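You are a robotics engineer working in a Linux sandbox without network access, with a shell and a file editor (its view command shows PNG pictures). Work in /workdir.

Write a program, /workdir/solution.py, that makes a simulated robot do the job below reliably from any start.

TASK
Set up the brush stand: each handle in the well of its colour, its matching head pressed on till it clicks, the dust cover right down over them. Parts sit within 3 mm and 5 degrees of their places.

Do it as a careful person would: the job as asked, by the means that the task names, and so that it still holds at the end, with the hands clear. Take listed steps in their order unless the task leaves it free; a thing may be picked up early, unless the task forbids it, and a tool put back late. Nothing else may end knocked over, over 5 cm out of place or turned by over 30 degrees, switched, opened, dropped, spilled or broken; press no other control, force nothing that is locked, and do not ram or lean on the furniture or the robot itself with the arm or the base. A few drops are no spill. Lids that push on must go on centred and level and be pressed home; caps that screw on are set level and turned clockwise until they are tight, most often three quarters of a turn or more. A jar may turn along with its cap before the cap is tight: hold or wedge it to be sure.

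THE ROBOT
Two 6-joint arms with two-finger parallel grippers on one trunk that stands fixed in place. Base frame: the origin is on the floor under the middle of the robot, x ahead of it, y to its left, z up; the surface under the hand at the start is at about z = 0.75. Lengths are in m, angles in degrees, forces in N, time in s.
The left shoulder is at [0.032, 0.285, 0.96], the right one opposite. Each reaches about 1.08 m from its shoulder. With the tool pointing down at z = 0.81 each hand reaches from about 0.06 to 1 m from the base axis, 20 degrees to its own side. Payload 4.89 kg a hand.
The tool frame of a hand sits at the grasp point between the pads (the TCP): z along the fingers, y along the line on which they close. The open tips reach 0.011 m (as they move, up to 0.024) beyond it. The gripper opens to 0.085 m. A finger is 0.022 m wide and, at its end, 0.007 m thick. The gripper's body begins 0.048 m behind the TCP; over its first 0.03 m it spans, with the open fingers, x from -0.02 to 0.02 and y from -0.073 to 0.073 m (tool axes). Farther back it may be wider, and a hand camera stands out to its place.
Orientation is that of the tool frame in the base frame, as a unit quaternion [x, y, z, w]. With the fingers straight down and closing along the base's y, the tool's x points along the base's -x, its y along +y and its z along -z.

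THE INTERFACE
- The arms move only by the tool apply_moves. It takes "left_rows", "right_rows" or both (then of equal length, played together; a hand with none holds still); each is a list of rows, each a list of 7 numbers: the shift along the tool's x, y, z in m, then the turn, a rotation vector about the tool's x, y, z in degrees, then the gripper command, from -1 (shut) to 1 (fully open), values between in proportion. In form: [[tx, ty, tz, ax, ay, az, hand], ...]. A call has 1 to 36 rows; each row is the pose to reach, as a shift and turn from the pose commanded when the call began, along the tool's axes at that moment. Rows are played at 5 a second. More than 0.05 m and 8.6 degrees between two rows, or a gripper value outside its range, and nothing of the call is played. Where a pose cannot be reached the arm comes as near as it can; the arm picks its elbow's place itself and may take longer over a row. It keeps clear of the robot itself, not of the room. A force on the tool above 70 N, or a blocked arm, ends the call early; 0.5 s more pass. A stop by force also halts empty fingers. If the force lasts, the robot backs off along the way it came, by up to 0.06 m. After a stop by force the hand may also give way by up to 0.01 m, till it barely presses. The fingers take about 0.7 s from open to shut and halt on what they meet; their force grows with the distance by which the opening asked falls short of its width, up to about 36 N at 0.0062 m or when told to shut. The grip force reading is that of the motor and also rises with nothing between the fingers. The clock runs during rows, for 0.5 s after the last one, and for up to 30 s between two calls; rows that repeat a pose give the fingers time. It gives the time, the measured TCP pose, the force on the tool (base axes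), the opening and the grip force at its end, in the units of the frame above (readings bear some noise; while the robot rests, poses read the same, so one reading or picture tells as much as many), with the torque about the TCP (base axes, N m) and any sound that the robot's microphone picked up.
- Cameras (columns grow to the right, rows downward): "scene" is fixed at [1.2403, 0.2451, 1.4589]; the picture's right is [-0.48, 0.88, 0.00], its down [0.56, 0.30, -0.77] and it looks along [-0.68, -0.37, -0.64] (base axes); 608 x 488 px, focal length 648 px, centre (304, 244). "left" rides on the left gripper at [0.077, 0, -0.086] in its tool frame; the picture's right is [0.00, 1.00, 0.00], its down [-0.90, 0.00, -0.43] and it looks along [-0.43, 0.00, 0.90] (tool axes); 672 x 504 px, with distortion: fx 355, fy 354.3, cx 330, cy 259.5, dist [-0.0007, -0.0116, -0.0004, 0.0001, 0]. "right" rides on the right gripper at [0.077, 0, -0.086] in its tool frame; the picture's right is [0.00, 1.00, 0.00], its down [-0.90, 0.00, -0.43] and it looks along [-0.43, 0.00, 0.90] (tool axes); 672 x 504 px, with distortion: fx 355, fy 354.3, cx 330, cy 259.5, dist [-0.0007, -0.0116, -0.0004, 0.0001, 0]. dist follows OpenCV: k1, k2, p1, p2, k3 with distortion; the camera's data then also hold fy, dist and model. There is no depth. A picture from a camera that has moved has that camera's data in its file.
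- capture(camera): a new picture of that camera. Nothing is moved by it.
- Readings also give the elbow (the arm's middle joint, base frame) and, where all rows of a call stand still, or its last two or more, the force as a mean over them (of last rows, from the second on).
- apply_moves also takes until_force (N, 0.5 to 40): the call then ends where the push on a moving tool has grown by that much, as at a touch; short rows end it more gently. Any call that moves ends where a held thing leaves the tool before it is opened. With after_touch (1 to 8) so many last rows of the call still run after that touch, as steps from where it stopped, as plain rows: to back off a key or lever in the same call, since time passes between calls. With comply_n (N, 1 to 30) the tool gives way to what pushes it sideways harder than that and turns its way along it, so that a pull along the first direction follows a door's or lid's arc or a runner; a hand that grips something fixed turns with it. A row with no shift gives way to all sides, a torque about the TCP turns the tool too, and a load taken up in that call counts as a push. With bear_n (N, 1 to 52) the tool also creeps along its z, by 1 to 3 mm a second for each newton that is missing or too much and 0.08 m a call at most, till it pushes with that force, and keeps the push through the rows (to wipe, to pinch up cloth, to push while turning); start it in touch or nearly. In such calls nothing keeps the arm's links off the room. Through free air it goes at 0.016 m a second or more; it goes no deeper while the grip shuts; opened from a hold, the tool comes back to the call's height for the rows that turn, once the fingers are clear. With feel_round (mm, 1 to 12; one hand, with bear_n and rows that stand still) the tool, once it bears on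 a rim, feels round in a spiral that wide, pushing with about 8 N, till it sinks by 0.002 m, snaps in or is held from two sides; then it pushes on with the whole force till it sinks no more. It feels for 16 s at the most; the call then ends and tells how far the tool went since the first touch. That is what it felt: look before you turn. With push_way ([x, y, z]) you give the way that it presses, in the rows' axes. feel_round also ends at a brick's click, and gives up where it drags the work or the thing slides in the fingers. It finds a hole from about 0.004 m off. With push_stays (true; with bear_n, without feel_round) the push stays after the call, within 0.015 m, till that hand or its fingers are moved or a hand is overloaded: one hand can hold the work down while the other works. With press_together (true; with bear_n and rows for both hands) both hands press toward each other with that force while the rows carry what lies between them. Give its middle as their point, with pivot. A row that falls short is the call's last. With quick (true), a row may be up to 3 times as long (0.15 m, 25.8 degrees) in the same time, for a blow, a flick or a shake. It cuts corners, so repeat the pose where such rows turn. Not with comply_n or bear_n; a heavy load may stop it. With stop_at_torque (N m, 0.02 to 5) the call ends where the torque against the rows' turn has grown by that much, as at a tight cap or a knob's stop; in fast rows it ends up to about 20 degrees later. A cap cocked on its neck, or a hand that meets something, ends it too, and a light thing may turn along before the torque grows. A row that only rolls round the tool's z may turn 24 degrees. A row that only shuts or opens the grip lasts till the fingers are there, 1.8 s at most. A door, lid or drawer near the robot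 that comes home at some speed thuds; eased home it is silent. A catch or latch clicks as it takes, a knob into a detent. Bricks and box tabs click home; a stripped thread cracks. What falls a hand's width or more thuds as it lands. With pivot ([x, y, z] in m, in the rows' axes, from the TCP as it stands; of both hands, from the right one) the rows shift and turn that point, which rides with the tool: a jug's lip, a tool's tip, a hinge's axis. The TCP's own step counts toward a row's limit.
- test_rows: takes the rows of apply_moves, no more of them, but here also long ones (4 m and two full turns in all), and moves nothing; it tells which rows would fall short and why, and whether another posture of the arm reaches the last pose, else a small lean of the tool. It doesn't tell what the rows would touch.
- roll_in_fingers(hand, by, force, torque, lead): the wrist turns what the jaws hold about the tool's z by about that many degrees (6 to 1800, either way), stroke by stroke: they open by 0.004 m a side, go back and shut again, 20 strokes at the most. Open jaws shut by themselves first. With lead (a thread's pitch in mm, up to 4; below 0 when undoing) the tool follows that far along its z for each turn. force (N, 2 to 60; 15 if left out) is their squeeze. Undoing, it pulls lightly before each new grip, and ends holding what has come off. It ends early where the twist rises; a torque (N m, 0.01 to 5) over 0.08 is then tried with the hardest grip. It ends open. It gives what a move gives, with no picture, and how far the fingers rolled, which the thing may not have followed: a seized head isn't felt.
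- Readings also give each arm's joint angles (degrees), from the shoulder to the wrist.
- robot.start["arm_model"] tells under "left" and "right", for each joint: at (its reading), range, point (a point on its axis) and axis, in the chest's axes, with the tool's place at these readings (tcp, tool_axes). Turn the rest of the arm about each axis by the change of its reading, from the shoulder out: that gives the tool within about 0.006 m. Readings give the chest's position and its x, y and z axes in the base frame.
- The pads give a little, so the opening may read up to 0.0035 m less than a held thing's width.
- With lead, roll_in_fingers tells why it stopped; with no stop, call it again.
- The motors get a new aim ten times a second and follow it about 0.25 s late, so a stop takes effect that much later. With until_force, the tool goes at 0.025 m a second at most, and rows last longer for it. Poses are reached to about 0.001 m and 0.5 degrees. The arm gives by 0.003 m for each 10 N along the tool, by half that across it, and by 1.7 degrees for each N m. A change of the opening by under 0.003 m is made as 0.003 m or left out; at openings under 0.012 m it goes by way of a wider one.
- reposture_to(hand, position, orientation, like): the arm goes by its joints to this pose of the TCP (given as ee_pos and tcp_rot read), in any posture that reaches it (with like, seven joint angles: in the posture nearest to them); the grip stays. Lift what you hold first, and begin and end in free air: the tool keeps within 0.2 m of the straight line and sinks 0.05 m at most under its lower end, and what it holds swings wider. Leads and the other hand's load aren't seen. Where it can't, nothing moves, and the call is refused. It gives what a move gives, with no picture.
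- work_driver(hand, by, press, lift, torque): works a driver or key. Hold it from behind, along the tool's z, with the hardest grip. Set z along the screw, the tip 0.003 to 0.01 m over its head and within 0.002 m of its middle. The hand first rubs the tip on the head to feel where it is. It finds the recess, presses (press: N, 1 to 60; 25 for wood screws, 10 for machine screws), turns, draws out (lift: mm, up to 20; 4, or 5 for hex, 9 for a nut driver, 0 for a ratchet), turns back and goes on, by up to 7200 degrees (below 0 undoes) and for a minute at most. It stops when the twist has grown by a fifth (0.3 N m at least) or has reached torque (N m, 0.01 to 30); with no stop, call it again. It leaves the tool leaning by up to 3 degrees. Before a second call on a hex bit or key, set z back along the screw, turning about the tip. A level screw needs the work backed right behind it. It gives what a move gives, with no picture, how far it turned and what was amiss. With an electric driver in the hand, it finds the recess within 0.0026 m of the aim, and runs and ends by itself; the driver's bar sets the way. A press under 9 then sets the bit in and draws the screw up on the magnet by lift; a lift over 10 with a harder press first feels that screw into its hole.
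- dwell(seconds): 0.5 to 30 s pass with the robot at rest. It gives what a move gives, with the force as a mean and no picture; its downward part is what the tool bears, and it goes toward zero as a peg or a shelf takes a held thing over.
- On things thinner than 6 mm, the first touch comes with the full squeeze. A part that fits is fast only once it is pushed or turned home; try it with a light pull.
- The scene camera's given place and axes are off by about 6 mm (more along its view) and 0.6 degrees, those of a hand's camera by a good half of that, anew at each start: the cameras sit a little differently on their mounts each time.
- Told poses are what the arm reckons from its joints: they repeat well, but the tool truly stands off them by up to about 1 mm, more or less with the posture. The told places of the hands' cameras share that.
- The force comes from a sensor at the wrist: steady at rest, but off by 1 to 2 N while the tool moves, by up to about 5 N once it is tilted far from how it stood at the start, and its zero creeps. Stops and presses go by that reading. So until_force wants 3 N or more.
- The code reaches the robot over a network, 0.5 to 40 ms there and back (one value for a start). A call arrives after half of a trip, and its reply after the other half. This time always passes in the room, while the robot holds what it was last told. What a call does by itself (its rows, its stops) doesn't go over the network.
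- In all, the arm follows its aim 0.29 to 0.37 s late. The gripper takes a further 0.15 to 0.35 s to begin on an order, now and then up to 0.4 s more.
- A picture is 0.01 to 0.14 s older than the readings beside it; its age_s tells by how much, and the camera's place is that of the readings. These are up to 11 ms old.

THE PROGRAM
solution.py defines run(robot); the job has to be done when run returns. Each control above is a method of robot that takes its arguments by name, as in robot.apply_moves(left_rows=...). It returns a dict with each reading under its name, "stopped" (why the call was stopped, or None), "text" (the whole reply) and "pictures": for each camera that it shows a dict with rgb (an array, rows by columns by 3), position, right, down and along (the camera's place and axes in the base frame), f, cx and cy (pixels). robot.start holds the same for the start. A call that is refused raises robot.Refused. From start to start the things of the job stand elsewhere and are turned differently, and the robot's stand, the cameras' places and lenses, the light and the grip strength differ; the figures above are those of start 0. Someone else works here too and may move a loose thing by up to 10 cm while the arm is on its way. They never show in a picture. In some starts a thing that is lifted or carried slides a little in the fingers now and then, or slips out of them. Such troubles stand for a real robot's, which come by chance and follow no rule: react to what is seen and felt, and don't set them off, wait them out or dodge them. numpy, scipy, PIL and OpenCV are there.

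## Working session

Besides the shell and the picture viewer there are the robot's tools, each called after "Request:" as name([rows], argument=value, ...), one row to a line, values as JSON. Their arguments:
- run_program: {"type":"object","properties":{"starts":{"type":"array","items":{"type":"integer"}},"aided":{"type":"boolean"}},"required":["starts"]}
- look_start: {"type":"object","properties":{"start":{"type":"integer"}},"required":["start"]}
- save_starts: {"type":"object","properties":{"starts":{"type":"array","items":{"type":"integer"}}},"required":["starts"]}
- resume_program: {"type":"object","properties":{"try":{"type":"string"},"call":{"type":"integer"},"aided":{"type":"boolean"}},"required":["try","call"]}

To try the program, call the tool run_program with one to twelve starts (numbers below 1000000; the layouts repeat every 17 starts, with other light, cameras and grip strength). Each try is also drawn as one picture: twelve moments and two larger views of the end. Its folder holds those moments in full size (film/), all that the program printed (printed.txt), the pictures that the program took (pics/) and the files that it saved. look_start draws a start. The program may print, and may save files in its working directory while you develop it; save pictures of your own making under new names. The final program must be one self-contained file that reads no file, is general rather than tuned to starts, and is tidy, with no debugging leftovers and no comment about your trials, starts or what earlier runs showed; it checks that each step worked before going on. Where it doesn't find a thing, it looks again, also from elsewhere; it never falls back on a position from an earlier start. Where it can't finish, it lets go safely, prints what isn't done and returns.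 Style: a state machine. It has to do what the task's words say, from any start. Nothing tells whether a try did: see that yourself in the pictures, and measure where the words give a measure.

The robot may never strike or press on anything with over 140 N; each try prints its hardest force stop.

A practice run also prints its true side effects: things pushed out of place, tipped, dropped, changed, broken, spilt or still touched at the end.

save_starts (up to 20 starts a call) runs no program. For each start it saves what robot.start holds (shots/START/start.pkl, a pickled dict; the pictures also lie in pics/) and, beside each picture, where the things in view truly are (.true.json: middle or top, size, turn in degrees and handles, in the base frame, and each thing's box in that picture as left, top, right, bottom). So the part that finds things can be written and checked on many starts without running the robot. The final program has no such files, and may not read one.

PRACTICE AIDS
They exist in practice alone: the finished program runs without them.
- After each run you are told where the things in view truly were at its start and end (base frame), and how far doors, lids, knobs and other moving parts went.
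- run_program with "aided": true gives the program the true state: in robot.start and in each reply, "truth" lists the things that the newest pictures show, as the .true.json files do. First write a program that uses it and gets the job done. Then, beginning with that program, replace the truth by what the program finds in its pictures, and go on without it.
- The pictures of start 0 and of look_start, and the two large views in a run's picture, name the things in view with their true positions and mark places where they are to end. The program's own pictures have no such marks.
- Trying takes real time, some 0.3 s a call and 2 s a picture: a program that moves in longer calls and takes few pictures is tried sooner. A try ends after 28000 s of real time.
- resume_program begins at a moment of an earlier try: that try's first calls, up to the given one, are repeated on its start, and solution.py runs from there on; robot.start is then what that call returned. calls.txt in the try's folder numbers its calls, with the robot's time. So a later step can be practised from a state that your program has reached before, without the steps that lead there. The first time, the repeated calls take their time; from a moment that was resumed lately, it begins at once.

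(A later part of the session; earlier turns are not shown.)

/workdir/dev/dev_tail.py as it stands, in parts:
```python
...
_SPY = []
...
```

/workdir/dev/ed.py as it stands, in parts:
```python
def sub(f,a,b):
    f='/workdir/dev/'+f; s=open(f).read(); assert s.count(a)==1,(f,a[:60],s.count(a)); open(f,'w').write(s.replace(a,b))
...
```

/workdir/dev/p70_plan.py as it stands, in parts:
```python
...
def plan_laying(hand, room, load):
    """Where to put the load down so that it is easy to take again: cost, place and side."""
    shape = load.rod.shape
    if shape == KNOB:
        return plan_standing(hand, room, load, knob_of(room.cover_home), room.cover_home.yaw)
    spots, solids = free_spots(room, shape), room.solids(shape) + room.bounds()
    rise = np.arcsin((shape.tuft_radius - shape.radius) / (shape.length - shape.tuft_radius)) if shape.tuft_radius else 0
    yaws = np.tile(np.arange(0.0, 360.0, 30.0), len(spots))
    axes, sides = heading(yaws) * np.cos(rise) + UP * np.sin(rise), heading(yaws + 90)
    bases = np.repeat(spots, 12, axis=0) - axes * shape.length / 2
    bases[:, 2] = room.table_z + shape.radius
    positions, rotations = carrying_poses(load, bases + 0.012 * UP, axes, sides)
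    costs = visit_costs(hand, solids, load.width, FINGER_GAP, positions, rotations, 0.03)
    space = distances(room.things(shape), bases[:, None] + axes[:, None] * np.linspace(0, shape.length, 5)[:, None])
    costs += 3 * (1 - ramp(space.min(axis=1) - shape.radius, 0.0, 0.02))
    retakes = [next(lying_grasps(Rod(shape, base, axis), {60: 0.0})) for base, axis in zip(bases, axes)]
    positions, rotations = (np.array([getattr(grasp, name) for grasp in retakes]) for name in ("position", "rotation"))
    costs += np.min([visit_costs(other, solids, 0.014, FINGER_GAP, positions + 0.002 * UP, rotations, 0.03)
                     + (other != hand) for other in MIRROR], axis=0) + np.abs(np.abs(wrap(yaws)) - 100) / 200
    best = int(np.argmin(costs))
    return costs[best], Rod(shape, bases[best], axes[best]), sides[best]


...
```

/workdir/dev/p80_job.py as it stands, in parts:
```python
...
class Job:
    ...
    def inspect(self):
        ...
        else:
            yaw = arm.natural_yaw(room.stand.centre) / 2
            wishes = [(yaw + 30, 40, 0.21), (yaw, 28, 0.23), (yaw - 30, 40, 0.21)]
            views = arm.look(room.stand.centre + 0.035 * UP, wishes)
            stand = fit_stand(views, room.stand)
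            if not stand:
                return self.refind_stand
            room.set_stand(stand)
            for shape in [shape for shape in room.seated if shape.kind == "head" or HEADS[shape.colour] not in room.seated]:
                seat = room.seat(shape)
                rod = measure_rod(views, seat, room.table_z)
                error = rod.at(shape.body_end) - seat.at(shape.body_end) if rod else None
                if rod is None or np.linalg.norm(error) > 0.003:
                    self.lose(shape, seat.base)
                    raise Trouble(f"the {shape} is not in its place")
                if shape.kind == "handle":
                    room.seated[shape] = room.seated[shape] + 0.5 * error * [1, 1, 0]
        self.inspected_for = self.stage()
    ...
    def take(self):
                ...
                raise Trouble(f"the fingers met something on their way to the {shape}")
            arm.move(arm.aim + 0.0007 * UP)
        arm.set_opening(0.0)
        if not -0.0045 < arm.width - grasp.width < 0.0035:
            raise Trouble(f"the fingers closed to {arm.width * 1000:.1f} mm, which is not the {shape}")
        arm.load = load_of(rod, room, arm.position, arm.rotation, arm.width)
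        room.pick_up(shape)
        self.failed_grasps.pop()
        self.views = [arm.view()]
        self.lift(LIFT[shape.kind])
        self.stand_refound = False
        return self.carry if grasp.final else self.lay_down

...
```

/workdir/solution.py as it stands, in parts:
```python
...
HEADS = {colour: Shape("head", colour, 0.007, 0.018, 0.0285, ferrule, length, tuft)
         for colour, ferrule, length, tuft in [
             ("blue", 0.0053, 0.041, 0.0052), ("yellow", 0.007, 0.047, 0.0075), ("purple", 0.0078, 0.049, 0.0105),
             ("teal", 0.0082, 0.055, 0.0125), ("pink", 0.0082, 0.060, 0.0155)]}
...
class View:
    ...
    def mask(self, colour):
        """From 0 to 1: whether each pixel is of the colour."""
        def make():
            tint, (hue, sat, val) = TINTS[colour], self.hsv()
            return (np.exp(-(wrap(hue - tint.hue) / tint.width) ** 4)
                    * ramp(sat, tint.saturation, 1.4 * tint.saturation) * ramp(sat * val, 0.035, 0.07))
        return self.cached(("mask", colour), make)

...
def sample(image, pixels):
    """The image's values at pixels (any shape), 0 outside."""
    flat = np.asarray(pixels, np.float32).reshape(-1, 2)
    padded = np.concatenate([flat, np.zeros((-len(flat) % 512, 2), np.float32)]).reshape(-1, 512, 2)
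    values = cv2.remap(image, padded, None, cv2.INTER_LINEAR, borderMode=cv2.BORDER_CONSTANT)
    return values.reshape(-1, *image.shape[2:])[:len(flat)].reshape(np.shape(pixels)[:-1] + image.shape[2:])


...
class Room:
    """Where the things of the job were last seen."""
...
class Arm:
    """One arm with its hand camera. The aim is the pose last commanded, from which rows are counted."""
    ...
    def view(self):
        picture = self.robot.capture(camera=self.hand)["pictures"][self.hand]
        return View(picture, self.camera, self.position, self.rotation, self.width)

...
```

```bash
cd /workdir/dev && cat p40_rods.py p45_boxes.py
```

```text
# ---------------------------------------------------------------- finding handles and heads

def facing(eye, bases, axes, s):
    """For rods seen from the eye: the way across them toward the eye, the way to their side, and how side-on."""
    sight = unit(eye - bases - s * axes)
    side = np.cross(axes, sight)
    side_on = np.linalg.norm(side, axis=-1)
    side = unit(side)
    return np.cross(side, axes), side, side_on


def behind_tuft(eye, points, shape, bases, axes):
    """Whether a head's own bristles stand between the eye and the points."""
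    if not shape.tuft_radius:
        return np.zeros(points.shape[:-1], bool)
    way, to_tuft = unit(eye - points), bases + axes * (shape.length - shape.tuft_radius) - points
    return (dot(way, to_tuft)[..., 0] > 0) & (np.linalg.norm(np.cross(way, to_tuft), axis=-1) < shape.tuft_radius)


def likeness(views, shape, bases, axes):
    """For each supposed place of a rod, how well the pictures show it there: up to 1."""
    bases, axes, r, end = bases[:, None], axes[:, None], shape.radius, shape.body_end
    first = 0.002 if shape.kind == "head" else 0.038
    body = [(s, angle, r) for s in np.linspace(first, end - 0.002, 4) for angle in (-45, 0, 45)]
    gold = [(s, angle, min(r, shape.gold_radius)) for s in (end + 0.003, end + 0.008) for angle in (-25, 25)]
    beside = [(s, angle, r + 0.003) for s in np.linspace(first, end, 4) for angle in (-90, 90)]
    beyond = [(shape.gold_end + 0.005, angle, r) for angle in (-30, 0, 30)]
    if shape.kind == "head":
        beyond += [(-0.006, angle, r) for angle in (-60, 60, 0)]
    s, angle, radius = np.array(body + gold + beside + beyond).T[..., None]
    body, gold, beside, beyond = np.split(np.arange(len(s)), np.cumsum([len(body), len(gold), len(beside)]))
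    scores, weights = [], []
    for view in views:
        toward, side, side_on = facing(view.eye, bases, axes, end / 2)
        points = bases + s * axes + radius * (np.cos(np.radians(angle)) * toward + np.sin(np.radians(angle)) * side)
        pixels = view.project(points)
        seen = (sample(view.free(), pixels) > 0.99) & ~behind_tuft(view.eye, points, shape, bases, axes)

        def share(colour, group):
            values = sample(view.mask(colour), pixels[:, group]) * seen[:, group]
            return values.sum(axis=1) / np.maximum(seen[:, group].sum(axis=1), 1)

        capped = 0.25 * share("yellow", gold) + 0.15 * (share("gold", gold) - share("gold", body))
        scores.append(share(shape.colour, body) * (0.6 + capped)
                      - 0.6 * share(shape.colour, beside) - 0.4 * share(shape.colour, beyond))
        weights.append(seen[:, body].mean(axis=1) * ramp(side_on[:, 0], 0.25, 0.7))
    weights = np.array(weights) * (0.4 + np.clip(scores, 0, 1))
    return (np.array(scores) * weights).sum(axis=0) / np.maximum(weights.sum(axis=0), 1.2)


def resting_guesses(view, pixel, shape, table_z):
    """Ways in which a rod may stand or lie, given the pixel of the middle of its coloured body."""
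    bases, axes = [], []
    if shape.kind == "head":
        standing, lying = [(0.008, 0.008)], itertools.product((0.008, 0.016), (0, 15), range(0, 360, 20))
    else:
        standing = itertools.product((0.008, 0.012), (0.045, 0.052, 0.06))
        lying = itertools.product((0.007, 0.016, 0.028), (-15, 0, 15), range(0, 360, 10))
    for floor, middle in standing:
        bases.append(view.at_height(pixel, table_z + floor + middle)[0] - middle * UP)
        axes.append(UP)
    for height, rise, yaw in lying:
        axes.append(heading(yaw) * np.cos(np.radians(rise)) + UP * np.sin(np.radians(rise)))
        bases.append(view.at_height(pixel, table_z + height)[0] - axes[-1] * shape.body_end / 2)
    return np.array(bases), np.array(axes)


def polish(views, rod, spread=0.003):
    """The most alike place of a rod near the given one, and its likeness."""
    random, shape, half = np.random.default_rng(0), rod.shape, rod.shape.body_end / 2
    middle, axis = rod.at(half), rod.axis
    for sigma in spread * 0.7 ** np.arange(6):
        middles = middle + random.normal(0, sigma, (120, 3))
        axes = unit(axis + random.normal(0, sigma / (half + 0.015), (120, 3)))
        middles[0], axes[0] = middle, axis
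        best = np.argsort(likeness(views, shape, middles - half * axes, axes))[-8:]
        middle, axis = middles[best].mean(axis=0), unit(axes[best].mean(axis=0))
    rod = Rod(shape, middle - half * axis, axis)
    return rod, float(likeness(views, shape, rod.base[None], axis[None])[0])


def second_best(scores):
    """What two pictures agree on, where there are two."""
    return sorted(scores)[-2:][0]


def agreement(views, rod):
    return second_best([likeness([view, view], rod.shape, rod.base[None], rod.axis[None])[0] for view in views])


def search_rod(views, shape, table_z, last=None):
    """The best match for a rod, where it was last seen or else anywhere in the pictures, or None."""
    if last:
        rod, score = polish(views, last, 0.002)
        if score > 0.65 and agreement(views, rod) > 0.55:
            return rod
    seeds = [(1.0, last)] if last else []
    for view in views:
        for pixel, area in view.blobs(shape.colour, 15):
            distance = np.linalg.norm(view.at_height(pixel, table_z + 0.01)[0] - view.eye)
            full = 2 * shape.radius * (shape.body_end + shape.radius) * (view.focal[0] / distance) ** 2
            if distance < 0.45 and 0.1 < area / full < 3.5:
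                bases, axes = resting_guesses(view, pixel, shape, table_z)
                scores = likeness(views, shape, bases, axes)
                for kind in (axes[:, 2] == 1, axes[:, 2] < 1):
                    best = np.argmax(np.where(kind, scores, -1))
                    seeds.append((scores[best], Rod(shape, bases[best], axes[best])))
    seeds.sort(key=lambda seed: -seed[0])
    found = [polish(views, rod) for score, rod in seeds[:8] if score > 0.15]
    found = [(rod, score) for rod, score in found if score > 0.55 and agreement(views, rod) > 0.42]
    return max(found, key=lambda pair: pair[1], default=[None])[0]


def find_on_spigot(views, seat):
    """A head that sits on its own handle, loosely or pressed home, or None."""
    rod, score = polish(views, Rod(seat.shape, seat.at(0.005), UP))
    error = rod.base - seat.base
    return rod if score > 0.55 and -0.003 < error[2] < 0.012 and np.hypot(*error[:2]) < 0.005 else None


def outline_plan(shape, first):
    """What makes up a rod's outline from s = first on.

    Sides are (s from, s to, radius from, radius to, colour); ends are (s, radius, way, is a free end, colour)."""
    r, end, own = shape.radius, shape.body_end, shape.colour
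    sides = [(first + 0.002, end - 0.0015, r, r, own)]
    if shape.kind == "head":
        radii = np.interp([0.2, 0.8], [0, 1], [r, shape.gold_radius])
        sides.append((end + 0.002, shape.gold_end - 0.002, *radii, "yellow"))
        ends = [(0.0, r, -1, True, own), (shape.gold_end if own == "yellow" else end, r, 1, False, own)]
    else:
        sides.append((end + 0.003, shape.gold_end - 0.0015, shape.gold_radius, shape.gold_radius, "yellow"))
        ends = [(0.0006, r - 0.001, -1, True, own), (shape.gold_end - 0.0005, 0.0033, 1, True, "yellow")]
        ends += [(end, shape.gold_radius, 1, False, own)] * (own != "yellow")
    return sides, [item for item in ends if item[0] >= first]


def first_seen(rod):
    """From where on a rod shows: the foot of a standing handle is hidden in its cup or well."""
    return 0.036 * (rod.shape.kind == "handle" and rod.upright)


def rod_outline(view, rod, first):
    """Points on a rod's outline in a picture, with their tangents, outward ways and colours."""
    toward, side, side_on = facing(view.eye, rod.base, rod.axis, (first + rod.shape.body_end) / 2)
    distance = max(np.linalg.norm(np.cross(view.eye - rod.base, rod.axis)), 0.02)
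    sides, ends = outline_plan(rod.shape, first)
    pieces = []
    for (s0, s1, r0, r1, colour), sign in itertools.product(sides, (-1, 1)):
        out = unit(sign * side + r0 / distance * toward)
        for part in np.linspace(0, 1, int(np.clip((s1 - s0) / 0.0013, 3, 16))):
            pieces.append((rod.at(s0 + part * (s1 - s0)) + (r0 + part * (r1 - r0)) * out, rod.axis, out, colour))
    for s, radius, way, free, colour in ends:
        face_shows = free and (view.eye - rod.at(s)) @ rod.axis * way > 0
        for angle in np.radians(np.linspace(-55, 55, 9)):
            out = np.cos(angle) * toward * (-1 if face_shows else 1) + np.sin(angle) * side
            pieces.append((rod.at(s) + radius * out, np.cross(rod.axis, out), way * rod.axis, colour))
    points, tangents, outward, colours = map(np.array, zip(*pieces))
    seen = ~behind_tuft(view.eye, points, rod.shape, rod.base, rod.axis) & (side_on > 0.3)
    return points[seen], tangents[seen], outward[seen], colours[seen]


def rod_edges(view, rod, first, reach):
    """The points of a rod's outline that the picture shows clearly, with their edge pixels and normals."""
    points, tangents, outward, colours = rod_outline(view, rod, first)
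    if len(points) < 6:
        return None
    pixels, normals = outline_normals(view, points, tangents, outward)
    edges, good = pixels.copy(), sample(view.free(), pixels) > 0.99
    for colour in set(colours):
        part = colours == colour
        edges[part], fall = find_edges(view.strength(colour), pixels[part], normals[part], reach)
        good[part] &= (fall > 0.02) & (sample(view.mask(colour), edges[part] - 2.5 * normals[part]) > 0.5)
    return points[good], edges[good], normals[good]


def fit_rod(views, rod, first=0.0, slack=(0.01, 0.01, 0.01, 1.0, 1.0)):
    """Move a rod until its outline (from s = first on) lies on the pictures' edges.

    slack is the doubt in the given place (across, across, along) and lean. Gives the rod and the doubt that is
    left in its place, or None where the edges are not there."""
    half, origin, frame = (first + rod.shape.body_end) / 2, rod, frame_along(rod.axis)

    def posed(x):
        axis = unit(origin.axis + frame[:, :2] @ x[3:5])
        return Rod(origin.shape, origin.at(half) + frame @ x[:3] - half * axis, axis)

    def misfit(x):
        moved = posed(x)
        swing = Rot.from_rotvec(np.cross(rod.axis, moved.axis)).as_matrix()
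        errors = [dot(view.project(moved.base + (points - rod.base) @ swing.T) - edges, normals)[:, 0] + x[5]
                  for view, (points, edges, normals) in found]
        return np.concatenate(errors + [1.5 * x[:5] / slack, 3 * x[5:]])

    def soft(squares):
        """Cauchy's loss for the edges, plain squares for the priors."""
        loss = np.stack([np.log1p(squares), 1 / (1 + squares), -1 / (1 + squares) ** 2])
        loss[:, -6:] = squares[-6:], np.ones(6), np.zeros(6)
        return loss

    x = np.zeros(6)
    for reach in (7, 4, 2.5):
        found = [(view, edges) for view in views if (edges := rod_edges(view, rod, first, reach))]
        if sum(len(edges[0]) for _, edges in found) < 15:
            return None
        fit = least_squares(misfit, x, loss=soft, f_scale=reach / 3.5, x_scale=[1e-3] * 3 + [0.03] * 2 + [1])
        x, rod = fit.x, posed(fit.x)
    if np.mean(np.abs(fit.fun) < 1.0) < 0.6:
        return None
    return rod, float(np.sqrt(np.linalg.eigvalsh(np.linalg.pinv(fit.jac.T @ fit.jac)[:3, :3])[-1]))


def height_over_support(rod, s):
    """How high the axis of a lying rod is, at s, over its lowest point."""
    shape, level = rod.shape, np.hypot(*rod.axis[:2])
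    far = (shape.length - shape.tuft_radius, shape.tuft_radius) if shape.tuft_radius else (shape.body_end, shape.radius)
    return rod.at(s)[2] - min(rod.base[2] - shape.radius * level, rod.at(far[0])[2] - far[1])


def right_way_round(views, rod):
    """A yellow rod looks much the same from either end, but its gold piece is the redder one."""
    s, lead = np.linspace(0.002, 0.007, 4)[:, None], 0.0
    for view in views:
        toward, side, _ = facing(view.eye, rod.base, rod.axis, 0.0)
        across = 0.004 * toward + np.outer([-0.002, 0.0, 0.002], side)
        pixels = view.project(rod.at(np.array([s, rod.shape.gold_end - s])) + across)
        weights = sample(view.mask("yellow") * view.free(), pixels).prod(axis=0)
        lead += np.sum(weights * np.subtract(*sample(view.hsv()[0], pixels)))
    return rod if lead >= 0 else Rod(rod.shape, rod.at(rod.shape.gold_end), -rod.axis)


def measure_rod(views, rod, table_z):
    """The exact place of a resting rod that is roughly known, or None. What nearly stands, stands plumb."""
    if rod.shape.colour == "yellow" and not rod.upright:
        rod = right_way_round(views, rod)
    first = first_seen(rod)
    fit = fit_rod(views, rod, first)
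    if fit is None:
        return None
    rod, middle = fit[0], (first + rod.shape.body_end) / 2
    if angle_between(rod.axis, UP) < (6 if rod.shape.kind == "head" else 1.5):
        plumb = Rod(rod.shape, rod.at(middle) - middle * UP, UP)
        return (fit_rod(views, plumb, first, (0.01, 0.01, 0.01, 1e-4, 1e-4)) or fit)[0]
    if not rod.upright:
        gaps = rod.base[2] - height_over_support(rod, 0.0) - table_z - np.array([0.0, BOARD_FLOOR])
        gap = gaps[np.argmin(np.abs(gaps))]
        rod.base = rod.base - (gap < 0.002) * gap * UP
    return rod


# ---------------------------------------------------------------- finding the head board and the cover

def rectangle_sides(size, counts):
    """Points (along, across) on a rectangle's four sides and the outward way of each."""
    points, ways = [], []
    for k, sign in itertools.product((0, 1), (-1, 1)):
        way, side = sign * np.eye(2)[1 - k], np.linspace(-0.46, 0.46, counts[k]) * size[k]
        points.append(np.outer(side, np.eye(2)[k]) + way * size[1 - k] / 2)
        ways.append(np.tile(way, (counts[k], 1)))
    return np.concatenate(points), np.concatenate(ways)


def beige(view):
    def make():
        rgb = view.balanced()
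        value = rgb.max(axis=2)
        return ramp((rgb[..., 0] - rgb[..., 2]) / (value + 0.01), 0.03, 0.08) * ramp(value, 0.25, 0.4)
    return view.cached("beige", make)


def find_board(views, table_z):
    """The board of the heads: a light oblong of known size on the dark table."""
    points, ways = rectangle_sides(BOARD_SIZE, (9, 4))
    offsets = np.concatenate([points - 0.005 * ways, points + 0.009 * ways])
    weights = np.repeat([1, -1], len(points)) / len(points)
    plan = Plan(views[0].at_height(views[0].centre - [0, 50], table_z + BOARD_RIM)[0], 0.25)
    seen = sum(plan.of(view, view.free()) for view in views)
    light = sum(plan.of(view, beige(view) * view.free()) for view in views) / np.maximum(seen, 1)
    score, centre, yaw = plan.best(light, offsets, weights, np.arange(0, 180, 3))
    return fit_board(views, Slab(centre, yaw)) if score > 0.55 else None


def fit_board(views, board):
    """The board, moved so that its rim lies on the pictures' edges; None where they are not there."""
    points, ways = rectangle_sides(BOARD_SIZE, (24, 10))

    def posed(x):
        return Slab(np.array([x[0], x[1], board.centre[2]]), x[2])

    def misfit(x):
        return np.concatenate([dot(view.project(posed(x).at(*points[good].T)) - edges, normals)[:, 0]
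                               for view, good, edges, normals in found])

    x = np.array([*board.centre[:2], board.yaw])
    for reach in (8, 4, 2):
        rim, found = posed(x).at(*points.T), []
        out = posed(x).at(*ways.T) - posed(x).centre
        for view in views:
            pixels, normals = outline_normals(view, rim, np.cross(UP, out), out)
            edges, fall = find_edges(view.hsv()[2], pixels, normals, reach)
            good = (fall > 0.06) & (dot(view.eye - rim, out)[:, 0] < 0.015) & (sample(view.free(), pixels) > 0.99)
            found.append((view, good, edges[good], normals[good]))
        used = np.concatenate([np.abs(ways[good]) for _, good, _, _ in found]).sum(axis=0)
        if used[0] < 4 or used[1] < 12:
            return None
        x = least_squares(misfit, x, loss="cauchy", f_scale=reach / 4, x_scale=[1e-3, 1e-3, 1]).x
    return posed(x) if np.mean(np.abs(misfit(x)) < 1.2) > 0.6 else None


def knob_outline(view, top):
    """Points on the outline of the cover's knob, whose top is given, with their outward ways."""
    ways = heading(np.arange(0.0, 360.0, 10.0))
    near = dot(ways, view.eye - top) > KNOB_RADIUS
    return top + np.where(near, KNOB_RADIUS * ways - KNOB_HEIGHT * UP, (KNOB_RADIUS - 0.0004) * ways - 0.001 * UP), ways


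def knob_likeness(view, top):
    pixels = view.project(knob_outline(view, top)[0])
    middle = pixels.mean(axis=0)
    inside, outside = (sample(view.mask("gold"), middle + (pixels - middle) * k).mean() for k in ([[[0.4]], [[0.8]]], 1.3))
    return inside - outside


def fit_knob(views, top, height_slack):
    """The middle of the knob's top, by its outline in the pictures."""
    def misfit(x):
        errors = [dot(view.project(points + x[:3] - top) - edges, normals)[:, 0] + x[3]
                  for view, points, edges, normals in found]
        return np.concatenate(errors + [[(x[2] - height) / height_slack, x[3]]])

    height = top[2]
    for reach in (7, 4, 2.5):
        found = []
        for view in views:
            points, ways = knob_outline(view, top)
            toward, side, _ = facing(view.eye, top, UP, 0.0)
            flank = top - np.linspace(0.003, KNOB_HEIGHT - 0.003, 6)[:, None] * UP
            tangents = np.concatenate([np.cross(UP, ways), np.tile(UP, (12, 1))])
            ways = np.concatenate([ways, np.repeat([side, -side], 6, axis=0)])
            points = np.concatenate([points, flank + KNOB_RADIUS * side, flank - KNOB_RADIUS * side])
            pixels, normals = outline_normals(view, points, tangents, ways)
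            edges, fall = find_edges(view.strength("gold") * view.cached("not cloth", lambda: not_cloth(view)),
                                     pixels, normals, reach)
            good = (fall > 0.03) & (sample(view.free(), pixels) > 0.99)
            found.append((view, points[good], edges[good], normals[good]))
        if sum(len(item[1]) for item in found) < 25:
            return None
        top = least_squares(misfit, [*top, 0.0], loss="cauchy", f_scale=reach / 4, x_scale=[1e-3] * 3 + [1]).x[:3]
    return top


def not_cloth(view):
    """0 where a pixel is yellower than gold."""
    return 1 - ramp(view.hsv()[0], 45, 49) * (view.hsv()[0] < 90)


def cover_edges(cover):
    """The edges of the cover's clear body, outside and inside, as pairs of corners."""
    corners = np.array(list(itertools.product((-0.5, 0.5), (-0.5, 0.5), (0, 1))))
    pairs = np.array([(a, b) for a, b in itertools.combinations(corners, 2) if np.sum(a != b) == 1])
    edges = np.concatenate([pairs * (np.array([*COVER_SIZE, COVER_HEIGHT]) - inset) for inset in COVER_INSETS])
    return cover.at(*np.moveaxis(edges, -1, 0)) - (KNOB_HEIGHT + COVER_HEIGHT) * UP


def edge_support(view, ends, play):
    """For straight edges given by their ends: how steadily the brightness steps across each, within play pixels."""
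    light = view.cached("light", lambda: np.log(view.balanced().mean(axis=2) + 0.08))
    line = view.project(ends[:, :1] + np.linspace(0.04, 0.96, 48)[:, None] * (ends[:, 1:] - ends[:, :1]))
    along = np.gradient(line, axis=1)
    normals = unit(np.stack([along[..., 1], -along[..., 0]], axis=-1))
    profile = sample(light, line[:, :, None] + normals[:, :, None] * np.arange(-play - 1, play + 1.1, 0.5)[:, None])
    steps = np.tanh((profile[..., 4:] - profile[..., :-4]) / 0.12) * (sample(view.free(), line) > 0.99)[..., None]
    support = np.abs(steps.reshape(len(ends), 6, 8, -1).mean(axis=2)).mean(axis=1).max(axis=1)
    return support * ramp(np.linalg.norm(line[:, -1] - line[:, 0], axis=1), 0, 200)


def fit_cover(views, cover, drops, turns):
    """Of the given drops and turns of the cover, those that suit its edges best, and how well these show."""
    def tried(drops, turns, play):
        grid = np.array(list(itertools.product(drops, turns)))
        edges = [cover_edges(Slab(cover.centre - drop * UP, cover.yaw + turned)) for drop, turned in grid]
        return grid, np.array([np.mean([edge_support(view, ends, play).sum() for view in views]) for ends in edges])

    grid, scores = tried(drops, turns, 3)
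    drop, turned = grid[np.argmax(scores)]
    grid, scores = tried(drop + np.linspace(-0.0015, 0.0015, 7), turned + np.linspace(-2, 2, 21), 1.5)
    return *np.average(grid, axis=0, weights=np.maximum(scores - 0.93 * scores.max(), 1e-9)), scores.max()


def find_cover(views, top_z):
    """The cover by its gold knob, whose top is expected near the given height, and by its faint edges."""
    guesses = [view.at_height(pixel, z - 0.008)[0] + 0.008 * UP for view in views
               for pixel, _ in view.blobs("gold", 150) for z in top_z + np.array([-0.01, 0.0, 0.015, 0.03])]
    scores = [second_best([knob_likeness(view, top) for view in views]) for top in guesses]
    if not guesses or max(scores) < 0.2:
        return None
    top = fit_knob(views, guesses[int(np.argmax(scores))], 0.01)
    if top is None:
        return None
    _, yaw, support = fit_cover(views, Slab(top, 0.0), [0.0], np.arange(0.0, 180.0, 2.0))
    return Slab(top, yaw) if support > 2.0 else None


def follow_held_cover(view, load):
    """Correct the load if the picture shows that the cover has slid or turned in the fingers; tells whether so."""
    drop, turned, support = fit_cover([view], load.cover(view.position, view.rotation),
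                                      np.arange(-0.0015, 0.015, 0.0015), np.arange(-14, 14.1, 0.8))
    slid = support > 3.0 and (drop > 0.002 or abs(turned) > 0.9)
    if slid:
        load.slide_down(drop)
        load.side = turn(load.rod.axis, turned) @ load.side
    return slid


def has_left(view, rod, others):
    """Whether a picture shows that a part is no longer in its place, which the other things must not hide."""
    if rod.shape == KNOB:
        return knob_likeness(view, rod.at(KNOB_HEIGHT)) < 0.25
    points = rod_outline(view, rod, first_seen(rod))[0]
    if len(points) < 20 or np.sum(sample(view.free(), view.project(points)) > 0.99) < 20:
        return False
    sights = points[:, None] + unit(view.eye - points)[:, None] * np.arange(0.008, 0.1, 0.004)[:, None]
    return np.mean(distances(others, sights).min(axis=1) < 0.001) < 0.2 and agreement([view], rod) < 0.3
```

```bash
cd /workdir/dev && cat dev_tail.py build.py lib.py brief.py; ls; ls ../runs; du -sh ../runs; df -h /workdir | tail -1; nproc
```

```text
# ================= development only =================
import pickle, time, traceback
np.set_printoptions(suppress=True, linewidth=200, precision=1)
_LOG = []
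_REC = dict(views=[], calls=[])
def _log(*a):
    _LOG.append(" ".join(str(x) for x in a))
def _mm(v): return np.round(np.asarray(v, float) * 1000, 1)
_NAMES = dict(pink='powder', teal='blusher', purple='contour', yellow='blending', blue='shader')

class _Spy:
    def __init__(self, robot):
        self.r, self.start, self.Refused = robot, robot.start, robot.Refused
        self.n, self.t, self.job, self.truth, self.state, self.pics = 0, 0, None, {}, '', 0
        self.track(robot.start.get("truth"))
        self.drops, self.rng = 0, np.random.default_rng(int(robot.start['pictures']['scene']['rgb'].sum()))
    def track(self, truth):
        if not truth: return
        job = self.job
        arm = job and job.arm
        held = arm and arm.load and arm.load.rod.shape
        handles = [t for t in truth if t['name'] == 'brush handle']
        keyed = {t['name']: {'tilt': 0, 'yaw': 0, **t} for t in truth if t['name'] != 'brush handle' and 'centre' in t}
        old = {k: v for k, v in self.truth.items() if k.startswith('handle#')}
        if handles and not old and len(handles) == 5:
            for c, t in zip(('purple', 'pink', 'yellow', 'blue', 'teal'), sorted(handles, key=lambda t: t['centre'][1])): keyed['handle#' + c] = t
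        elif handles and old:
            ks = list(old)
            ref = [arm.load.rod.carried(arm.position, arm.rotation).at(.0435) if held and held.kind == 'handle' and k == 'handle#' + held.colour else np.array(old[k]['centre']) for k in ks]
            d = np.array([[np.linalg.norm(r - t['centre']) ** .5 for t in handles] for r in ref])
            for i, j in zip(*linear_sum_assignment(d)): keyed[ks[i]] = handles[j]
        for k, t in keyed.items():
            o = self.truth.get(k)
            if held and k == _key(held):
                rod = arm.load.rod.carried(arm.position, arm.rotation)
                c = rod.at(held.length / 2) if held != KNOB else rod.at(KNOB_HEIGHT - .085)
                e = arm.rotation.T @ (t['centre'] - c); w = t['centre'] - c
                cur = (e, t['tilt'] - angle_between(rod.axis, UP) + (wrap(t['yaw'] - azimuth(arm.rotation @ arm.load.side), 180) if held == KNOB else 0))
                last = getattr(self, 'inhand', None)
                if last is None or last[0] is not arm.load or np.linalg.norm(last[1][0] - e) > .0016 or abs(last[1][1] - cur[1]) > 1.6:
                    yaw = f" yaw {wrap(t['yaw'] - azimuth(arm.rotation @ arm.load.side), 180):.1f}" if held == KNOB else ''
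                    _log(f"    [{self.n}] TRUE in hand: tool {_mm(e)} world {_mm(w)} tilt {t['tilt']} (thought {angle_between(rod.axis, UP):.0f}){yaw}")
                    self.inhand = (arm.load, cur)
                self.truth[k] = t
            elif o is None: self.truth[k] = t
            elif np.linalg.norm(np.subtract(o['centre'], t['centre'])) > .0019 or abs(o['tilt'] - t['tilt']) > 2:
                _log(f"    [{self.n}] TRUE MOVED {k}: by {_mm(np.subtract(t['centre'], o['centre']))} to {t['centre']} yaw {o['yaw']}->{t['yaw']} tilt {o['tilt']}->{t['tilt']}" + (f" tcp {arm.position.round(3).tolist()}" if arm else ''))
                self.truth[k] = t
    def apply_moves(self, **kw):
        self.n += 1
        if self.n > 900 or time.time() - _T0[0] > 3600: raise RuntimeError("dev limit")
        hand = 'left' if 'left_rows' in kw else 'right'
        arm = next(a for a in self.job.arms if a.hand == hand); rows = kw[hand + '_rows']
        if _INJECT and arm.load and self.state == 'carry' and len(rows) > 6 and self.drops < 4 + (arm.load.rod.shape == KNOB) and self.rng.random() < _INJECT[arm.load.rod.shape.kind]:
            k = int(self.rng.integers(1, len(rows) - 2)); self.drops += 1; g = 2 * (arm.width + .012) / FULL_OPENING - 1
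            o = self.r.apply_moves(**{hand + '_rows': [r[:6] + [g if j >= k else -1] for j, r in enumerate(rows[:k + 3])]})
            _log(f"    [{self.n}] NOTE injected drop at row {k}/{len(rows)} tcp {o[hand + '_ee_pos']} {[l for l in o['text'].splitlines() if 'heard' in l]}")
            o = dict(self.r.apply_moves(**{hand + '_rows': [[0] * 6 + [-1]] * 4}), stopped='injected: the held thing left the tool'); self.n += 1
        else:
            o = self.r.apply_moves(**kw)
        self.t = o['time_s']
        arm.take_readings({**o, 'text': ''})
        heard = [l for l in o['text'].split('\n') if 'heard' in l]
        _REC['calls'].append(dict(n=self.n, kw=kw, o={k: v for k, v in o.items() if k != 'pictures'}))
        if heard or (o['stopped'] and 'was asked' not in o['stopped']): _log(f"    [{self.n}] {(o['stopped'] or '')[:70]} {heard}")
        if 'leant' in o['text']: _log(f"    [{self.n}] !! LEANT")
        if 'until_force' in kw and self.state in ('put_in', 'lay_down') and arm.load:
            rod = arm.load.rod.carried(arm.position, arm.rotation); seat = self.job.room.seat(rod.shape)
            _log(f"    [{self.n}] touch {kw['until_force']}: {'stop' if o['stopped'] else 'free'} off seat {_mm(rod.base - seat.base)} F {np.array(o[hand + '_force'])} w {arm.width * 1000:.1f}")
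        self.track(o.get('truth'))
        return o
    def capture(self, **kw):
        self.n += 1
        o = self.r.capture(**kw)
        self.track(o.get('truth'))
        return o

def _key(shape):
    return 'dust cover' if shape == KNOB else 'handle#' + shape.colour if shape.kind == 'handle' else _NAMES[shape.colour] + ' brush head'

def _wrap_state(name):
    f = getattr(Job, name)
    def g(self, *a):
        spy = self.robot; spy.state = name; t0 = time.process_time()
        if name not in ('choose', 'let_go'): _log(f"[{spy.n}] t={spy.t:.0f} {name} {self.part or ''} {self.arm.hand[0]}")
        try:
            return f(self, *a)
        except Exception as e:
            _log(f"    [{spy.n}] !! {type(e).__name__}: {e}"); raise
        finally:
            if time.process_time() - t0 > 8: _log(f"    cpu {time.process_time() - t0:.0f}")
            if name == 'calibrate':
                for arm in self.arms: _log('    cam', arm.hand, _mm(arm.camera.correction[:3]), np.degrees(arm.camera.correction[3:]).round(2).tolist())
    setattr(Job, name, g)
for _n in _STATES: _wrap_state(_n)

_view = Arm.view
def _rec_view(self):
    v = _view(self); spy = self.robot; job = spy.job
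    _REC['views'].append(dict(n=spy.n, hand=self.hand, position=v.position, rotation=v.rotation, opening=v.opening, focal=v.focal, centre=v.centre, dist=v.dist,
        state=spy.state, part=job.part and (job.part.kind, job.part.colour), truth=dict(spy.truth),
        load=self.load and (self.load.rod.base, self.load.rod.axis, self.load.side, self.load.width),
        stand=job.room.stand and (job.room.stand.centre, job.room.stand.yaw, job.room.stand.colours),
        rods={(s.kind, s.colour): (r.base, r.axis) for s, r in job.room.rods.items()}, seated=[(s.kind, s.colour) for s in job.room.seated],
        cups={s.colour: c for s, c in job.room.cups.items()},
        board=job.room.board and (job.room.board.centre, job.room.board.yaw), cover=job.room.cover and (job.room.cover.centre, job.room.cover.yaw)))
    return v
Arm.view = _rec_view

_notice = Job.notice
def _log_notice(self, views, shape):
    ok = _notice(self, views, shape); rod = self.room.place_of(shape); t = self.robot.truth.get(_key(shape))
    if shape == self.part or self.robot.state in ('survey', 'overview'):
        if rod is not None and (ok or shape == self.part):
            c = rod.at(shape.length / 2) if shape != KNOB else rod.at(KNOB_HEIGHT - .085)
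            err = f"err {_mm(c - t['centre'])} tilt {angle_between(rod.axis, UP):.0f}/{t['tilt']}" if t else f"at {c.round(3).tolist()} tilt {angle_between(rod.axis, UP):.0f}"
            if shape == self.part or not t or np.linalg.norm(c - t['centre']) > .003:
                _log(f"    {'saw' if ok else 'NOT seen'} {shape} {err}" + (f" az {azimuth(rod.axis):.0f}" if not rod.upright else '') + (f" yaw {self.room.cover.yaw:.1f}/{t and t['yaw']}" if shape == KNOB else ''))
    return ok
Job.notice = _log_notice

_set_stand = Room.set_stand
def _log_set_stand(self, stand):
    old = self.stand; _set_stand(self, stand); t = _SPY[0].truth.get('brush stand')
    d = old and np.linalg.norm(stand.wells() - old.wells(), axis=1).max()
    if not old or d > .0008 or _SPY[0].state == 'calibrate':
        _log(f"    stand {'change ' + str(_mm(stand.centre - old.centre)) + f' {wrap(stand.yaw - old.yaw):.2f}' if old else stand.colours}" + (f" err {_mm(stand.centre - t['centre'] - .021 * UP)} {wrap(stand.yaw - t['yaw'], 180):.1f}" if t else ''))
Room.set_stand = _log_set_stand
_SPY = []
_T0 = [time.time()]

def run(robot):
    spy = _Spy(robot); _SPY[:] = [spy]; _LOG.clear(); _REC['views'].clear(); _REC['calls'].clear(); t0 = _T0[0] = time.time()
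    job = Job(spy); spy.job = job
    import builtins, io
    globals()['print'] = lambda *a: builtins.print(*a) if not str(a[0]).startswith('Setback') else None
    try:
        job.run()
    except Exception:
        _log(traceback.format_exc()); print("CRASH", traceback.format_exc()[-600:])
    finally:
        _log(f"end calls {spy.n} pics {len(_REC['views'])} t={spy.t:.0f} real {time.time() - t0:.0f} cpu {time.process_time():.0f}")
        _REC['cameras'] = {a.hand: vars(a.camera) for a in job.arms}
        open('log.txt', 'w').write("\n".join(_LOG) + "\n")
        pickle.dump(_REC, open('rec.pkl', 'wb'))
import glob, re, sys
src=''.join(open(f).read() for f in sorted(glob.glob('/workdir/dev/p[0-9][0-9]_*.py')))
if 'final' not in sys.argv:
    job=src[src.index('# ------------------------------------------------------------ states'):src.index('def run(robot)')]
    states=[n for n,a in re.findall(r'^    def (\w+)\((self)\):',job,re.M)]
    inject=dict(handle=.3,head=.4,cover=.7) if 'inject' in sys.argv else None
    src+=f'\n\n_STATES = {states}\n_INJECT = {inject}\n'+open('/workdir/dev/dev_tail.py').read()
compile(src,'solution.py','exec')
open('/workdir/solution.py','w').write(src); print(len(src.splitlines()),'lines')
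import sys, glob, pickle, time
from tools import load, save, grid, zoom
import numpy as np
np.set_printoptions(suppress=True, linewidth=200, precision=2)
for f in sorted(glob.glob('/workdir/dev/p[0-9][0-9]_*.py')): exec(compile(open(f).read(), f, 'exec'), globals())
def views(run, hand):
    out={}; cam=None
    for f in sorted(glob.glob(f'/workdir/runs/{run}/shot*_{hand}_*.pkl')):
        o=pickle.load(open(f,'rb')); p=o['pictures'][hand]; P=np.array(o[hand+'_ee_pos']); R=Rot.from_quat(o[hand+'_tcp_rot']).as_matrix()
        cam=cam or Camera(p,P,R); out[o['tag']]=View(p,cam,P,R,o[hand+'_gripper_width'])
    return out
def truth(run):
    by={}
    for t in pickle.load(open(f'/workdir/runs/{run}/truth.pkl','rb')): by.setdefault(t['name'],[]).append(t)
    return by
NAMES=dict(pink='powder',teal='blusher',purple='contour',yellow='blending',blue='shader')
def calibrated(run,hand):
    V=views(run,hand); S=[]; 
    for t,v in V.items():
        if 'stand' not in t: continue
        if not S:
            s=find_stand(v,.792,3)
            if s: balance_white(v,s)
        s=find_stand(v,.792,5)
        s=s and fit_stand([v],s,True)
        if s is None: continue
        if S and s.colours!=st.colours: s=Stand(s.centre,s.yaw+180,s.colours[::-1])
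        st=s; S.append((v,ring_centres(v,s)))
    st=calibrate(v.camera,S,st,.1)
    for v in V.values(): v.place_camera()
    return V,st
def show(v,gamma=0.7): return np.clip(255*(v.rgb*v.camera.gain/255.)**gamma,0,255).astype(np.uint8)
from PIL import Image
def SH(k): return KNOB if k[0]=='cover' else (HANDLES if k[0]=='handle' else HEADS)[k[1]]
class Rec:
    """recorded views of a run: r[n] is the View taken at call n; .info its record"""
    def __init__(s,run):
        s.dir=glob.glob(f'/workdir/runs/{run}*')[0]; s.rec=pickle.load(open(s.dir+'/rec.pkl','rb')); s.cams={}
        for h,d in s.rec['cameras'].items():
            c=Camera.__new__(Camera); vars(c).update(d); s.cams[h]=c
        s.files=[f for f in sorted(glob.glob(s.dir+'/pics/*.png')) if not f.split('/')[-1].startswith('000')]
        s.info={v['n']:v for v in s.rec['views']}; s.index={v['n']:k for k,v in enumerate(s.rec['views'])}; s.calls={c['n']:c for c in s.rec['calls']}
    def __getitem__(s,n):
        i=s.info[n]; f=s.files[s.index[n]]; assert i['hand'] in f
        v=View(dict(rgb=np.array(Image.open(f).convert('RGB')),f=i['focal'][0],fy=i['focal'][1],cx=i['centre'][0],cy=i['centre'][1],dist=i['dist']),s.cams[i['hand']],i['position'],i['rotation'],i['opening'])
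        v.info=i; v.n=n; return v
    def of(s,state,kind=None): return [n for n,i in s.info.items() if i['state']==state and (kind is None or (i['part'] and i['part'][0]==kind))]
    def between(s,a,b): return [s[n] for n in s.info if a<=n<=b]
def room_at(v):
    i=v.info; r=Room()
    if i['stand']: r.set_stand(Stand(*i['stand']))
    r.rods={SH(k):Rod(SH(k),*x) for k,x in i['rods'].items()}; r.seated={SH(k):np.zeros(3) for k in i['seated']}
    r.cups={HANDLES[c]:x for c,x in i['cups'].items()}
    r.board=i['board'] and Slab(*i['board']); r.cover=i['cover'] and Slab(*i['cover']); return r
def load_at(v):
    b,a,s,w=v.info['load']; return Load(Rod(SH(v.info['part']),b,a),s,w)
def label(im,t):
    im=np.ascontiguousarray(im); cv2.putText(im,str(t),(4,16),0,0.55,(255,255,0),1); return im
def mark(im,v,pts,col=(0,255,0)):
    im=np.ascontiguousarray(im)
    for p in v.project(np.array(pts)).reshape(-1,2): cv2.circle(im,(int(round(p[0])),int(round(p[1]))),1,col,-1)
    return im
def half(im,k=.5): return cv2.resize(im,None,fx=k,fy=k,interpolation=cv2.INTER_AREA)
def key_of(sh): return 'dust cover' if sh==KNOB else 'handle#'+sh.colour if sh.kind=='handle' else NAMES[sh.colour]+' brush head'
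def groups(r,states):
    out=[];last=None
    for n,i in r.info.items():
        if i['state'] in states:
            if last and n-last[0]<=3 and last[1]==(i['state'],i['part']) and len(out[-1])<3: out[-1].append(n)
            else: out.append([n])
            last=(n,(i['state'],i['part']))
    return out
import sys,glob,re
def nums(s): return [float(x) for x in re.findall(r'-?\d+\.?\d*',s)]
for d in sorted(glob.glob(f'/workdir/runs/{sys.argv[1]}*/')):
    try: L=open(d+'log.txt').read().splitlines()
    except OSError: print(d,'no log'); continue
    print('==',d.split('/')[-2],L[-1]); ctx=None; out=[]; touches=0
    for l in L[:-1]:
        if l.startswith('['): ctx=l; touches=0; continue
        keep='!!' in l or 'NOT' in l or 'cpu' in l or not l.startswith('    ') or 'thud' in l or 'NOTE' in l
        if 'TRUE MOVED' in l: keep=max(map(abs,nums(l.split('by')[1].split(']')[0])))>3.5
        if 'TRUE in hand' in l: keep=max(map(abs,nums(l.split('tool')[1].split(']')[0])))>2 and 'put_in' not in ctx
        if ' saw ' in l and 'err' in l: keep=max(map(abs,nums(l.split('err')[1].split(']')[0])))>(2.5 if 'survey' not in ctx and 'overview' not in ctx else 12)
        if 'stand change' in l and 'calibrate' not in ctx: keep=max(map(abs,nums(l.split('change')[1].split(']')[0])))>1.5
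        if 'touch' in l and ('stop' in l or 'lay_down' in ctx):
            touches+='touch 2' not in l and 'touch 3' not in l and 'touch 10' not in l; keep=touches>1 and 'touch 2' not in l or 'lay_down' in ctx
        if keep:
            if ctx and (not out or ctx not in out): out.append(ctx)
            out.append(l[2:170])
    n=int(sys.argv[2]) if len(sys.argv)>2 else 14
    print('\n'.join(out[:n]+([f'... {len(out)-n} more'] if len(out)>n else [])))
base.py
brief.py
build.py
collect.py
colours.py
dev_tail.py
ed.py
exp1.py
exp2.py
explore1.py
kin_test.py
lib.py
p10_head.py
p20_robot.py
p30_vision.py
p35_stand.py
p40_rods.py
p45_boxes.py
p50_room.py
p60_arm.py
p70_plan.py
p80_job.py
t2.py
t_a.py
t_c.py
t_c2.py
t_c3.py
t_c4.py
t_c5.py
t_c6.py
t_c7.py
t_cal.py
t_cover.py
t_drop.py
t_false.py
t_handles.py
t_left.py
t_mc.py
t_place.py
t_plan.py
t_plan2.py
t_rods.py
t_slip.py
t_stand.py
t_tries.py
t_y.py
t_y2.py
tools.py
002_start1
004_start0
004_start11
004_start16
004_start2
004_start6
004_start8
005_start0
006_start0
007_start0
008_start0
009_start0
010_start0
010_start1
010_start2
010_start3
011_start2
011_start3
011_start4
011_start5
011_start6
011_start7
012_start10
012_start11
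012_start12
012_start7
012_start8
012_start9
013_start9
014_start13
014_start14
014_start15
014_start16
014_start4
014_start7
015_start100
015_start20
015_start205
015_start23
015_start307
015_start31
016_start100
016_start20
016_start205
016_start23
016_start307
016_start31
017_start1001
017_start1002
017_start1003
017_start1005
017_start1007
017_start1008
017_start1010
017_start1011
017_start1012
017_start307
018_start1013
018_start1014
018_start1015
018_start1016
018_start1017
018_start1020
018_start1021
018_start1023
3.3G	../runs
/dev/vda        252G  4.8G   77G   6% /
2
```

```bash
cd /workdir/dev && cp -r /workdir/dev /tmp/dev_bak7 && cat ed.py && python3 build.py final && awk 'length>120{print FILENAME": "FNR": "length}' p[0-9]*.py; python3 - <<'E'
import re,ast
src=open('/workdir/solution.py').read()
t=ast.parse(src)
names=set()
for n in ast.walk(t):
    if isinstance(n,(ast.FunctionDef,ast.ClassDef)): names.add(n.name)
for n in t.body:
    if isinstance(n,ast.Assign):
        for x in ast.walk(n.targets[0]):
            if isinstance(x,ast.Name): names.add(x.id)
for n in sorted(names):
    if len(re.findall(r'\b'+n+r'\b',src))<2: print('unused',n)
E
python3 -m pyflakes ../solution.py 2>&1 | head; cat t_slip.py t_drop.py | head -80
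```

```text
def sub(f,a,b):
    f='/workdir/dev/'+f; s=open(f).read(); assert s.count(a)==1,(f,a[:60],s.count(a)); open(f,'w').write(s.replace(a,b))
def between(f,a,b,new):
    f='/workdir/dev/'+f; s=open(f).read(); i=s.index(a); j=s.index(b,i+1) if b else len(s); open(f,'w').write(s[:i]+new+s[j:])
2016 lines
p45_boxes.py: 72: 123
p70_plan.py: 156: 121
p80_job.py: 268: 124
unused __str__
python3.13: No module named pyflakes
import glob,re,sys
def nums(s): return [float(x) for x in re.findall(r'-?\d+\.?\d*',s)]
for d in sorted(glob.glob('/workdir/runs/0*/log.txt')):
    ctx=None; last=None
    for l in open(d):
        if l.startswith('['):
            ctx=l.strip()
            if ' take ' in l: last=None
        if 'TRUE in hand' in l:
            tool=nums(l.split('tool')[1].split(']')[0]); tilt=nums(l.split('tilt')[1])
            cur=(tool,tilt[0]-tilt[1])
            if last and 'put_in' not in ctx and 'recover' not in ctx and (max(abs(a-b) for a,b in zip(tool,last[0]))>2 or abs(cur[1]-last[1])>2): print(d.split('/')[-2],ctx,l.strip()[:130])
            last=cur
from lib import *
import os,re
for d in sorted(glob.glob('/workdir/runs/01[1-9]_start*')):
    if not os.path.exists(d+'/rec.pkl') or '015_' in d: continue
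    r=Rec(os.path.basename(d))
    for n,c in r.calls.items():
        if c['o']['stopped'] and 'left the tool' in c['o']['stopped']:
            hand='left' if 'left_rows' in c['kw'] else 'right'; rows=np.array(c['kw'][hand+'_rows'])
            prev=max(k for k in r.calls if k<n); o0=r.calls[prev]['o']; P=np.array(o0[hand+'_ee_pos']); R=Rot.from_quat(o0[hand+'_tcp_rot']).as_matrix()
            k=int(re.search(r'row (\d+)',c['o']['stopped']).group(1)); W=P+rows[:,:3]@R.T
            vi=max(m for m in r.info if m<n); i=r.info[vi]; sh=SH(i['part']); 
            name=key_of(sh) if sh.kind!='handle' else 'brush handle'
            end=np.array(c['o'][hand+'_ee_pos'])
            def where(o):
                ts=[t for t in o.get('truth',[]) if t['name']==name and (sh.kind!='handle' or t.get('tilt',0)>20)]
                return ts and (ts[0]['centre'],ts[0].get('yaw'))
            later=[where(r.calls[m]['o']) for m in sorted(r.calls) if n<=m<n+14]
            print(os.path.basename(d),n,sh,f'row {k}/{len(rows)} from',P.round(3).tolist(),'at',W[min(k,len(W))-1].round(3).tolist(),'v',((W[min(k,len(W))-1]-W[max(k-2,0)])*5).round(2).tolist(),'end',end.round(3).tolist(),'dt',round(c['o']['time_s']-o0['time_s'],1))
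            print('     ',[x for j,x in enumerate(later) if x and (j==0 or x!=later[j-1])][:4])
```

```bash
cd /workdir/runs && for s in 1015 1021; do echo == $s; grep -n -A14 "injected drop" 018_start$s/log.txt | tail -42 | cut -c1-190; done
```

```text
== 1015
16:    [54] NOTE injected drop at row 5/13 tcp [0.868, 0.0402, 0.8811] []
17-    [55] injected: the held thing left the tool []
18-    [55] TRUE in hand: tool [ 16.   94.4 109.6] world [ 39.2  99.2 -99.1] tilt 90 (thought 0)
19-    [55] !! Trouble: the purple handle slipped out of the fingers
20-[55] t=93 recover purple handle r
21-[56] t=95 survey purple handle r
22-    saw purple handle err [-12.9   2.    2.3] tilt 93/90 az 175
23-[62] t=102 inspect purple handle r
24-    stand change [1.1 0.8 0. ] -0.23 err [0.5 0.6 0.1] -0.4
25-[68] t=110 locate pink handle r
26-    saw pink handle err [0.3 1.3 1.7] tilt 0/0
27-[72] t=117 take pink handle r
28-    saw pink handle err [0.3 1.3 1.7] tilt 0/0
29-    [77] TRUE in hand: tool [0.8 0.3 0.2] world [-0.5  0.1 -0.7] tilt 0 (thought 0)
30-[78] t=127 carry pink handle r
== 1021
51-[137] t=243 recover blue handle r
52-[138] t=245 survey blue handle r
53-    saw blue handle err [-0.9  0.9 -0. ] tilt 89/90 az 96
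54-[144] t=252 inspect blue handle r
55-[150] t=260 locate teal handle r
56-    saw teal handle err [-0.5  0.7  0.9] tilt 0/0
57-[154] t=268 take teal handle r
58-    saw teal handle err [-0.7  0.8  1. ] tilt 0/0
59-    [159] TRUE in hand: tool [ 0.1  0.  -0.1] world [-0.1 -0.1 -0. ] tilt 1 (thought 0)
60-[160] t=278 carry teal handle r
61-[162] t=284 put_in teal handle r
--
78:    [196] NOTE injected drop at row 29/33 tcp [0.8848, -0.1822, 0.8682] []
79-    [197] injected: the held thing left the tool []
80-    [197] TRUE in hand: tool [25.3  0.1 -5.7] world [-18.1   0.2 -18.6] tilt 1 (thought 0)
81-    [197] !! Trouble: the right arm did not get through: injected: the held thing left the tool
82-[197] t=359 recover pink handle r
83-[198] t=360 lay_down pink handle r
84-    [200] touch 4.0: stop off seat [-134.   158.4   -5.3] F [-0.6  1.1  2. ] w 12.4
85-    [202] TRUE MOVED handle#pink: by [  0.   8. -17.] to [0.772, -0.04, 0.757] yaw -180.0->-180.0 tilt 90->90 tcp [0.772, -0.08, 0.777]
86-[203] t=377 inspect pink handle r
87-[209] t=387 locate pink handle r
88-    saw pink handle err [ 0.1  0.7 -0.8] tilt 90/90 az -90
89-[215] t=398 take pink handle r
90-    saw pink handle err [ 0.3  0.5 -0.8] tilt 90/90 az -90
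91-    [220] TRUE in hand: tool [-0.  -0.1 -1. ] world [-0.1 -0.5  0.8] tilt 90 (thought 90)
92-[221] t=409 carry pink handle r
93:    [222] NOTE injected drop at row 8/33 tcp [0.7941, -0.0969, 0.8689] []
94-    [223] injected: the held thing left the tool []
95-    [223] TRUE in hand: tool [ 12.5 -26.   92. ] world [  0.1  32.7 -90.8] tilt 90 (thought 70)
96-    [223] !! Trouble: the pink handle slipped out of the fingers
97-[223] t=414 recover pink handle r
98-[224] t=416 survey pink handle r
99-    saw pink handle err [-0.4  0.2 -0.7] tilt 90/90 az -66
100-[230] t=425 inspect pink handle r
101-[236] t=433 locate pink handle r
102-    saw pink handle err [ 0.1  0.1 -0.8] tilt 90/90 az -66
103-[242] t=445 take pink handle r
104-    saw pink handle err [ 0.1  0.1 -0.5] tilt 90/90 az -66
105-    [247] TRUE in hand: tool [-0.1 -0.3 -0.5] world [-0.2 -0.2  0.5] tilt 90 (thought 90)
106-[248] t=455 lay_down pink handle r
107-    [250] touch 4.0: stop off seat [-134.2  158.5   -5.2] F [-0.3  0.   0.7] w 12.9
```

```bash
cd /workdir/dev && python3 - <<'E'
from ed import *
sub('p45_boxes.py','''    inside, outside = (sample(view.mask("gold"), middle + (pixels - middle) * k).mean() for k in ([[[0.4]], [[0.8]]], 1.3))
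    return inside - outside''','''    core, rim, outside = (sample(view.mask("gold"), middle + (pixels - middle) * k).mean() for k in (0.4, 0.8, 1.3))
    return (core + rim) / 2 - outside''')
sub('p70_plan.py','''    rise = np.arcsin((shape.tuft_radius - shape.radius) / (shape.length - shape.tuft_radius)) if shape.tuft_radius else 0
''','''    rise = np.arcsin((shape.tuft_radius - shape.radius) / (shape.length - shape.tuft_radius)) * (shape.kind == "head")
''')
sub('p80_job.py','''            for shape in [shape for shape in room.seated if shape.kind == "head" or HEADS[shape.colour] not in room.seated]:
''','''            topmost = [shape for shape in room.seated if shape.kind == "head" or HEADS[shape.colour] not in room.seated]
            for shape in topmost:
''')
sub('p80_job.py','''        self.views = [arm.view()]
        self.lift''','''        self.lift''')
sub('dev_tail.py','''_view = Arm.view
''','''_pick_up = Room.pick_up
def _look_pick_up(self, shape):
    _pick_up(self, shape)
    if _SPY[0].truth: _SPY[0].job.arm.view()
Room.pick_up = _look_pick_up

_view = Arm.view
''')
E
python3 build.py final && awk 'length>120{print FILENAME": "FNR": "length}' ../solution.py
```

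```text
2016 lines
```

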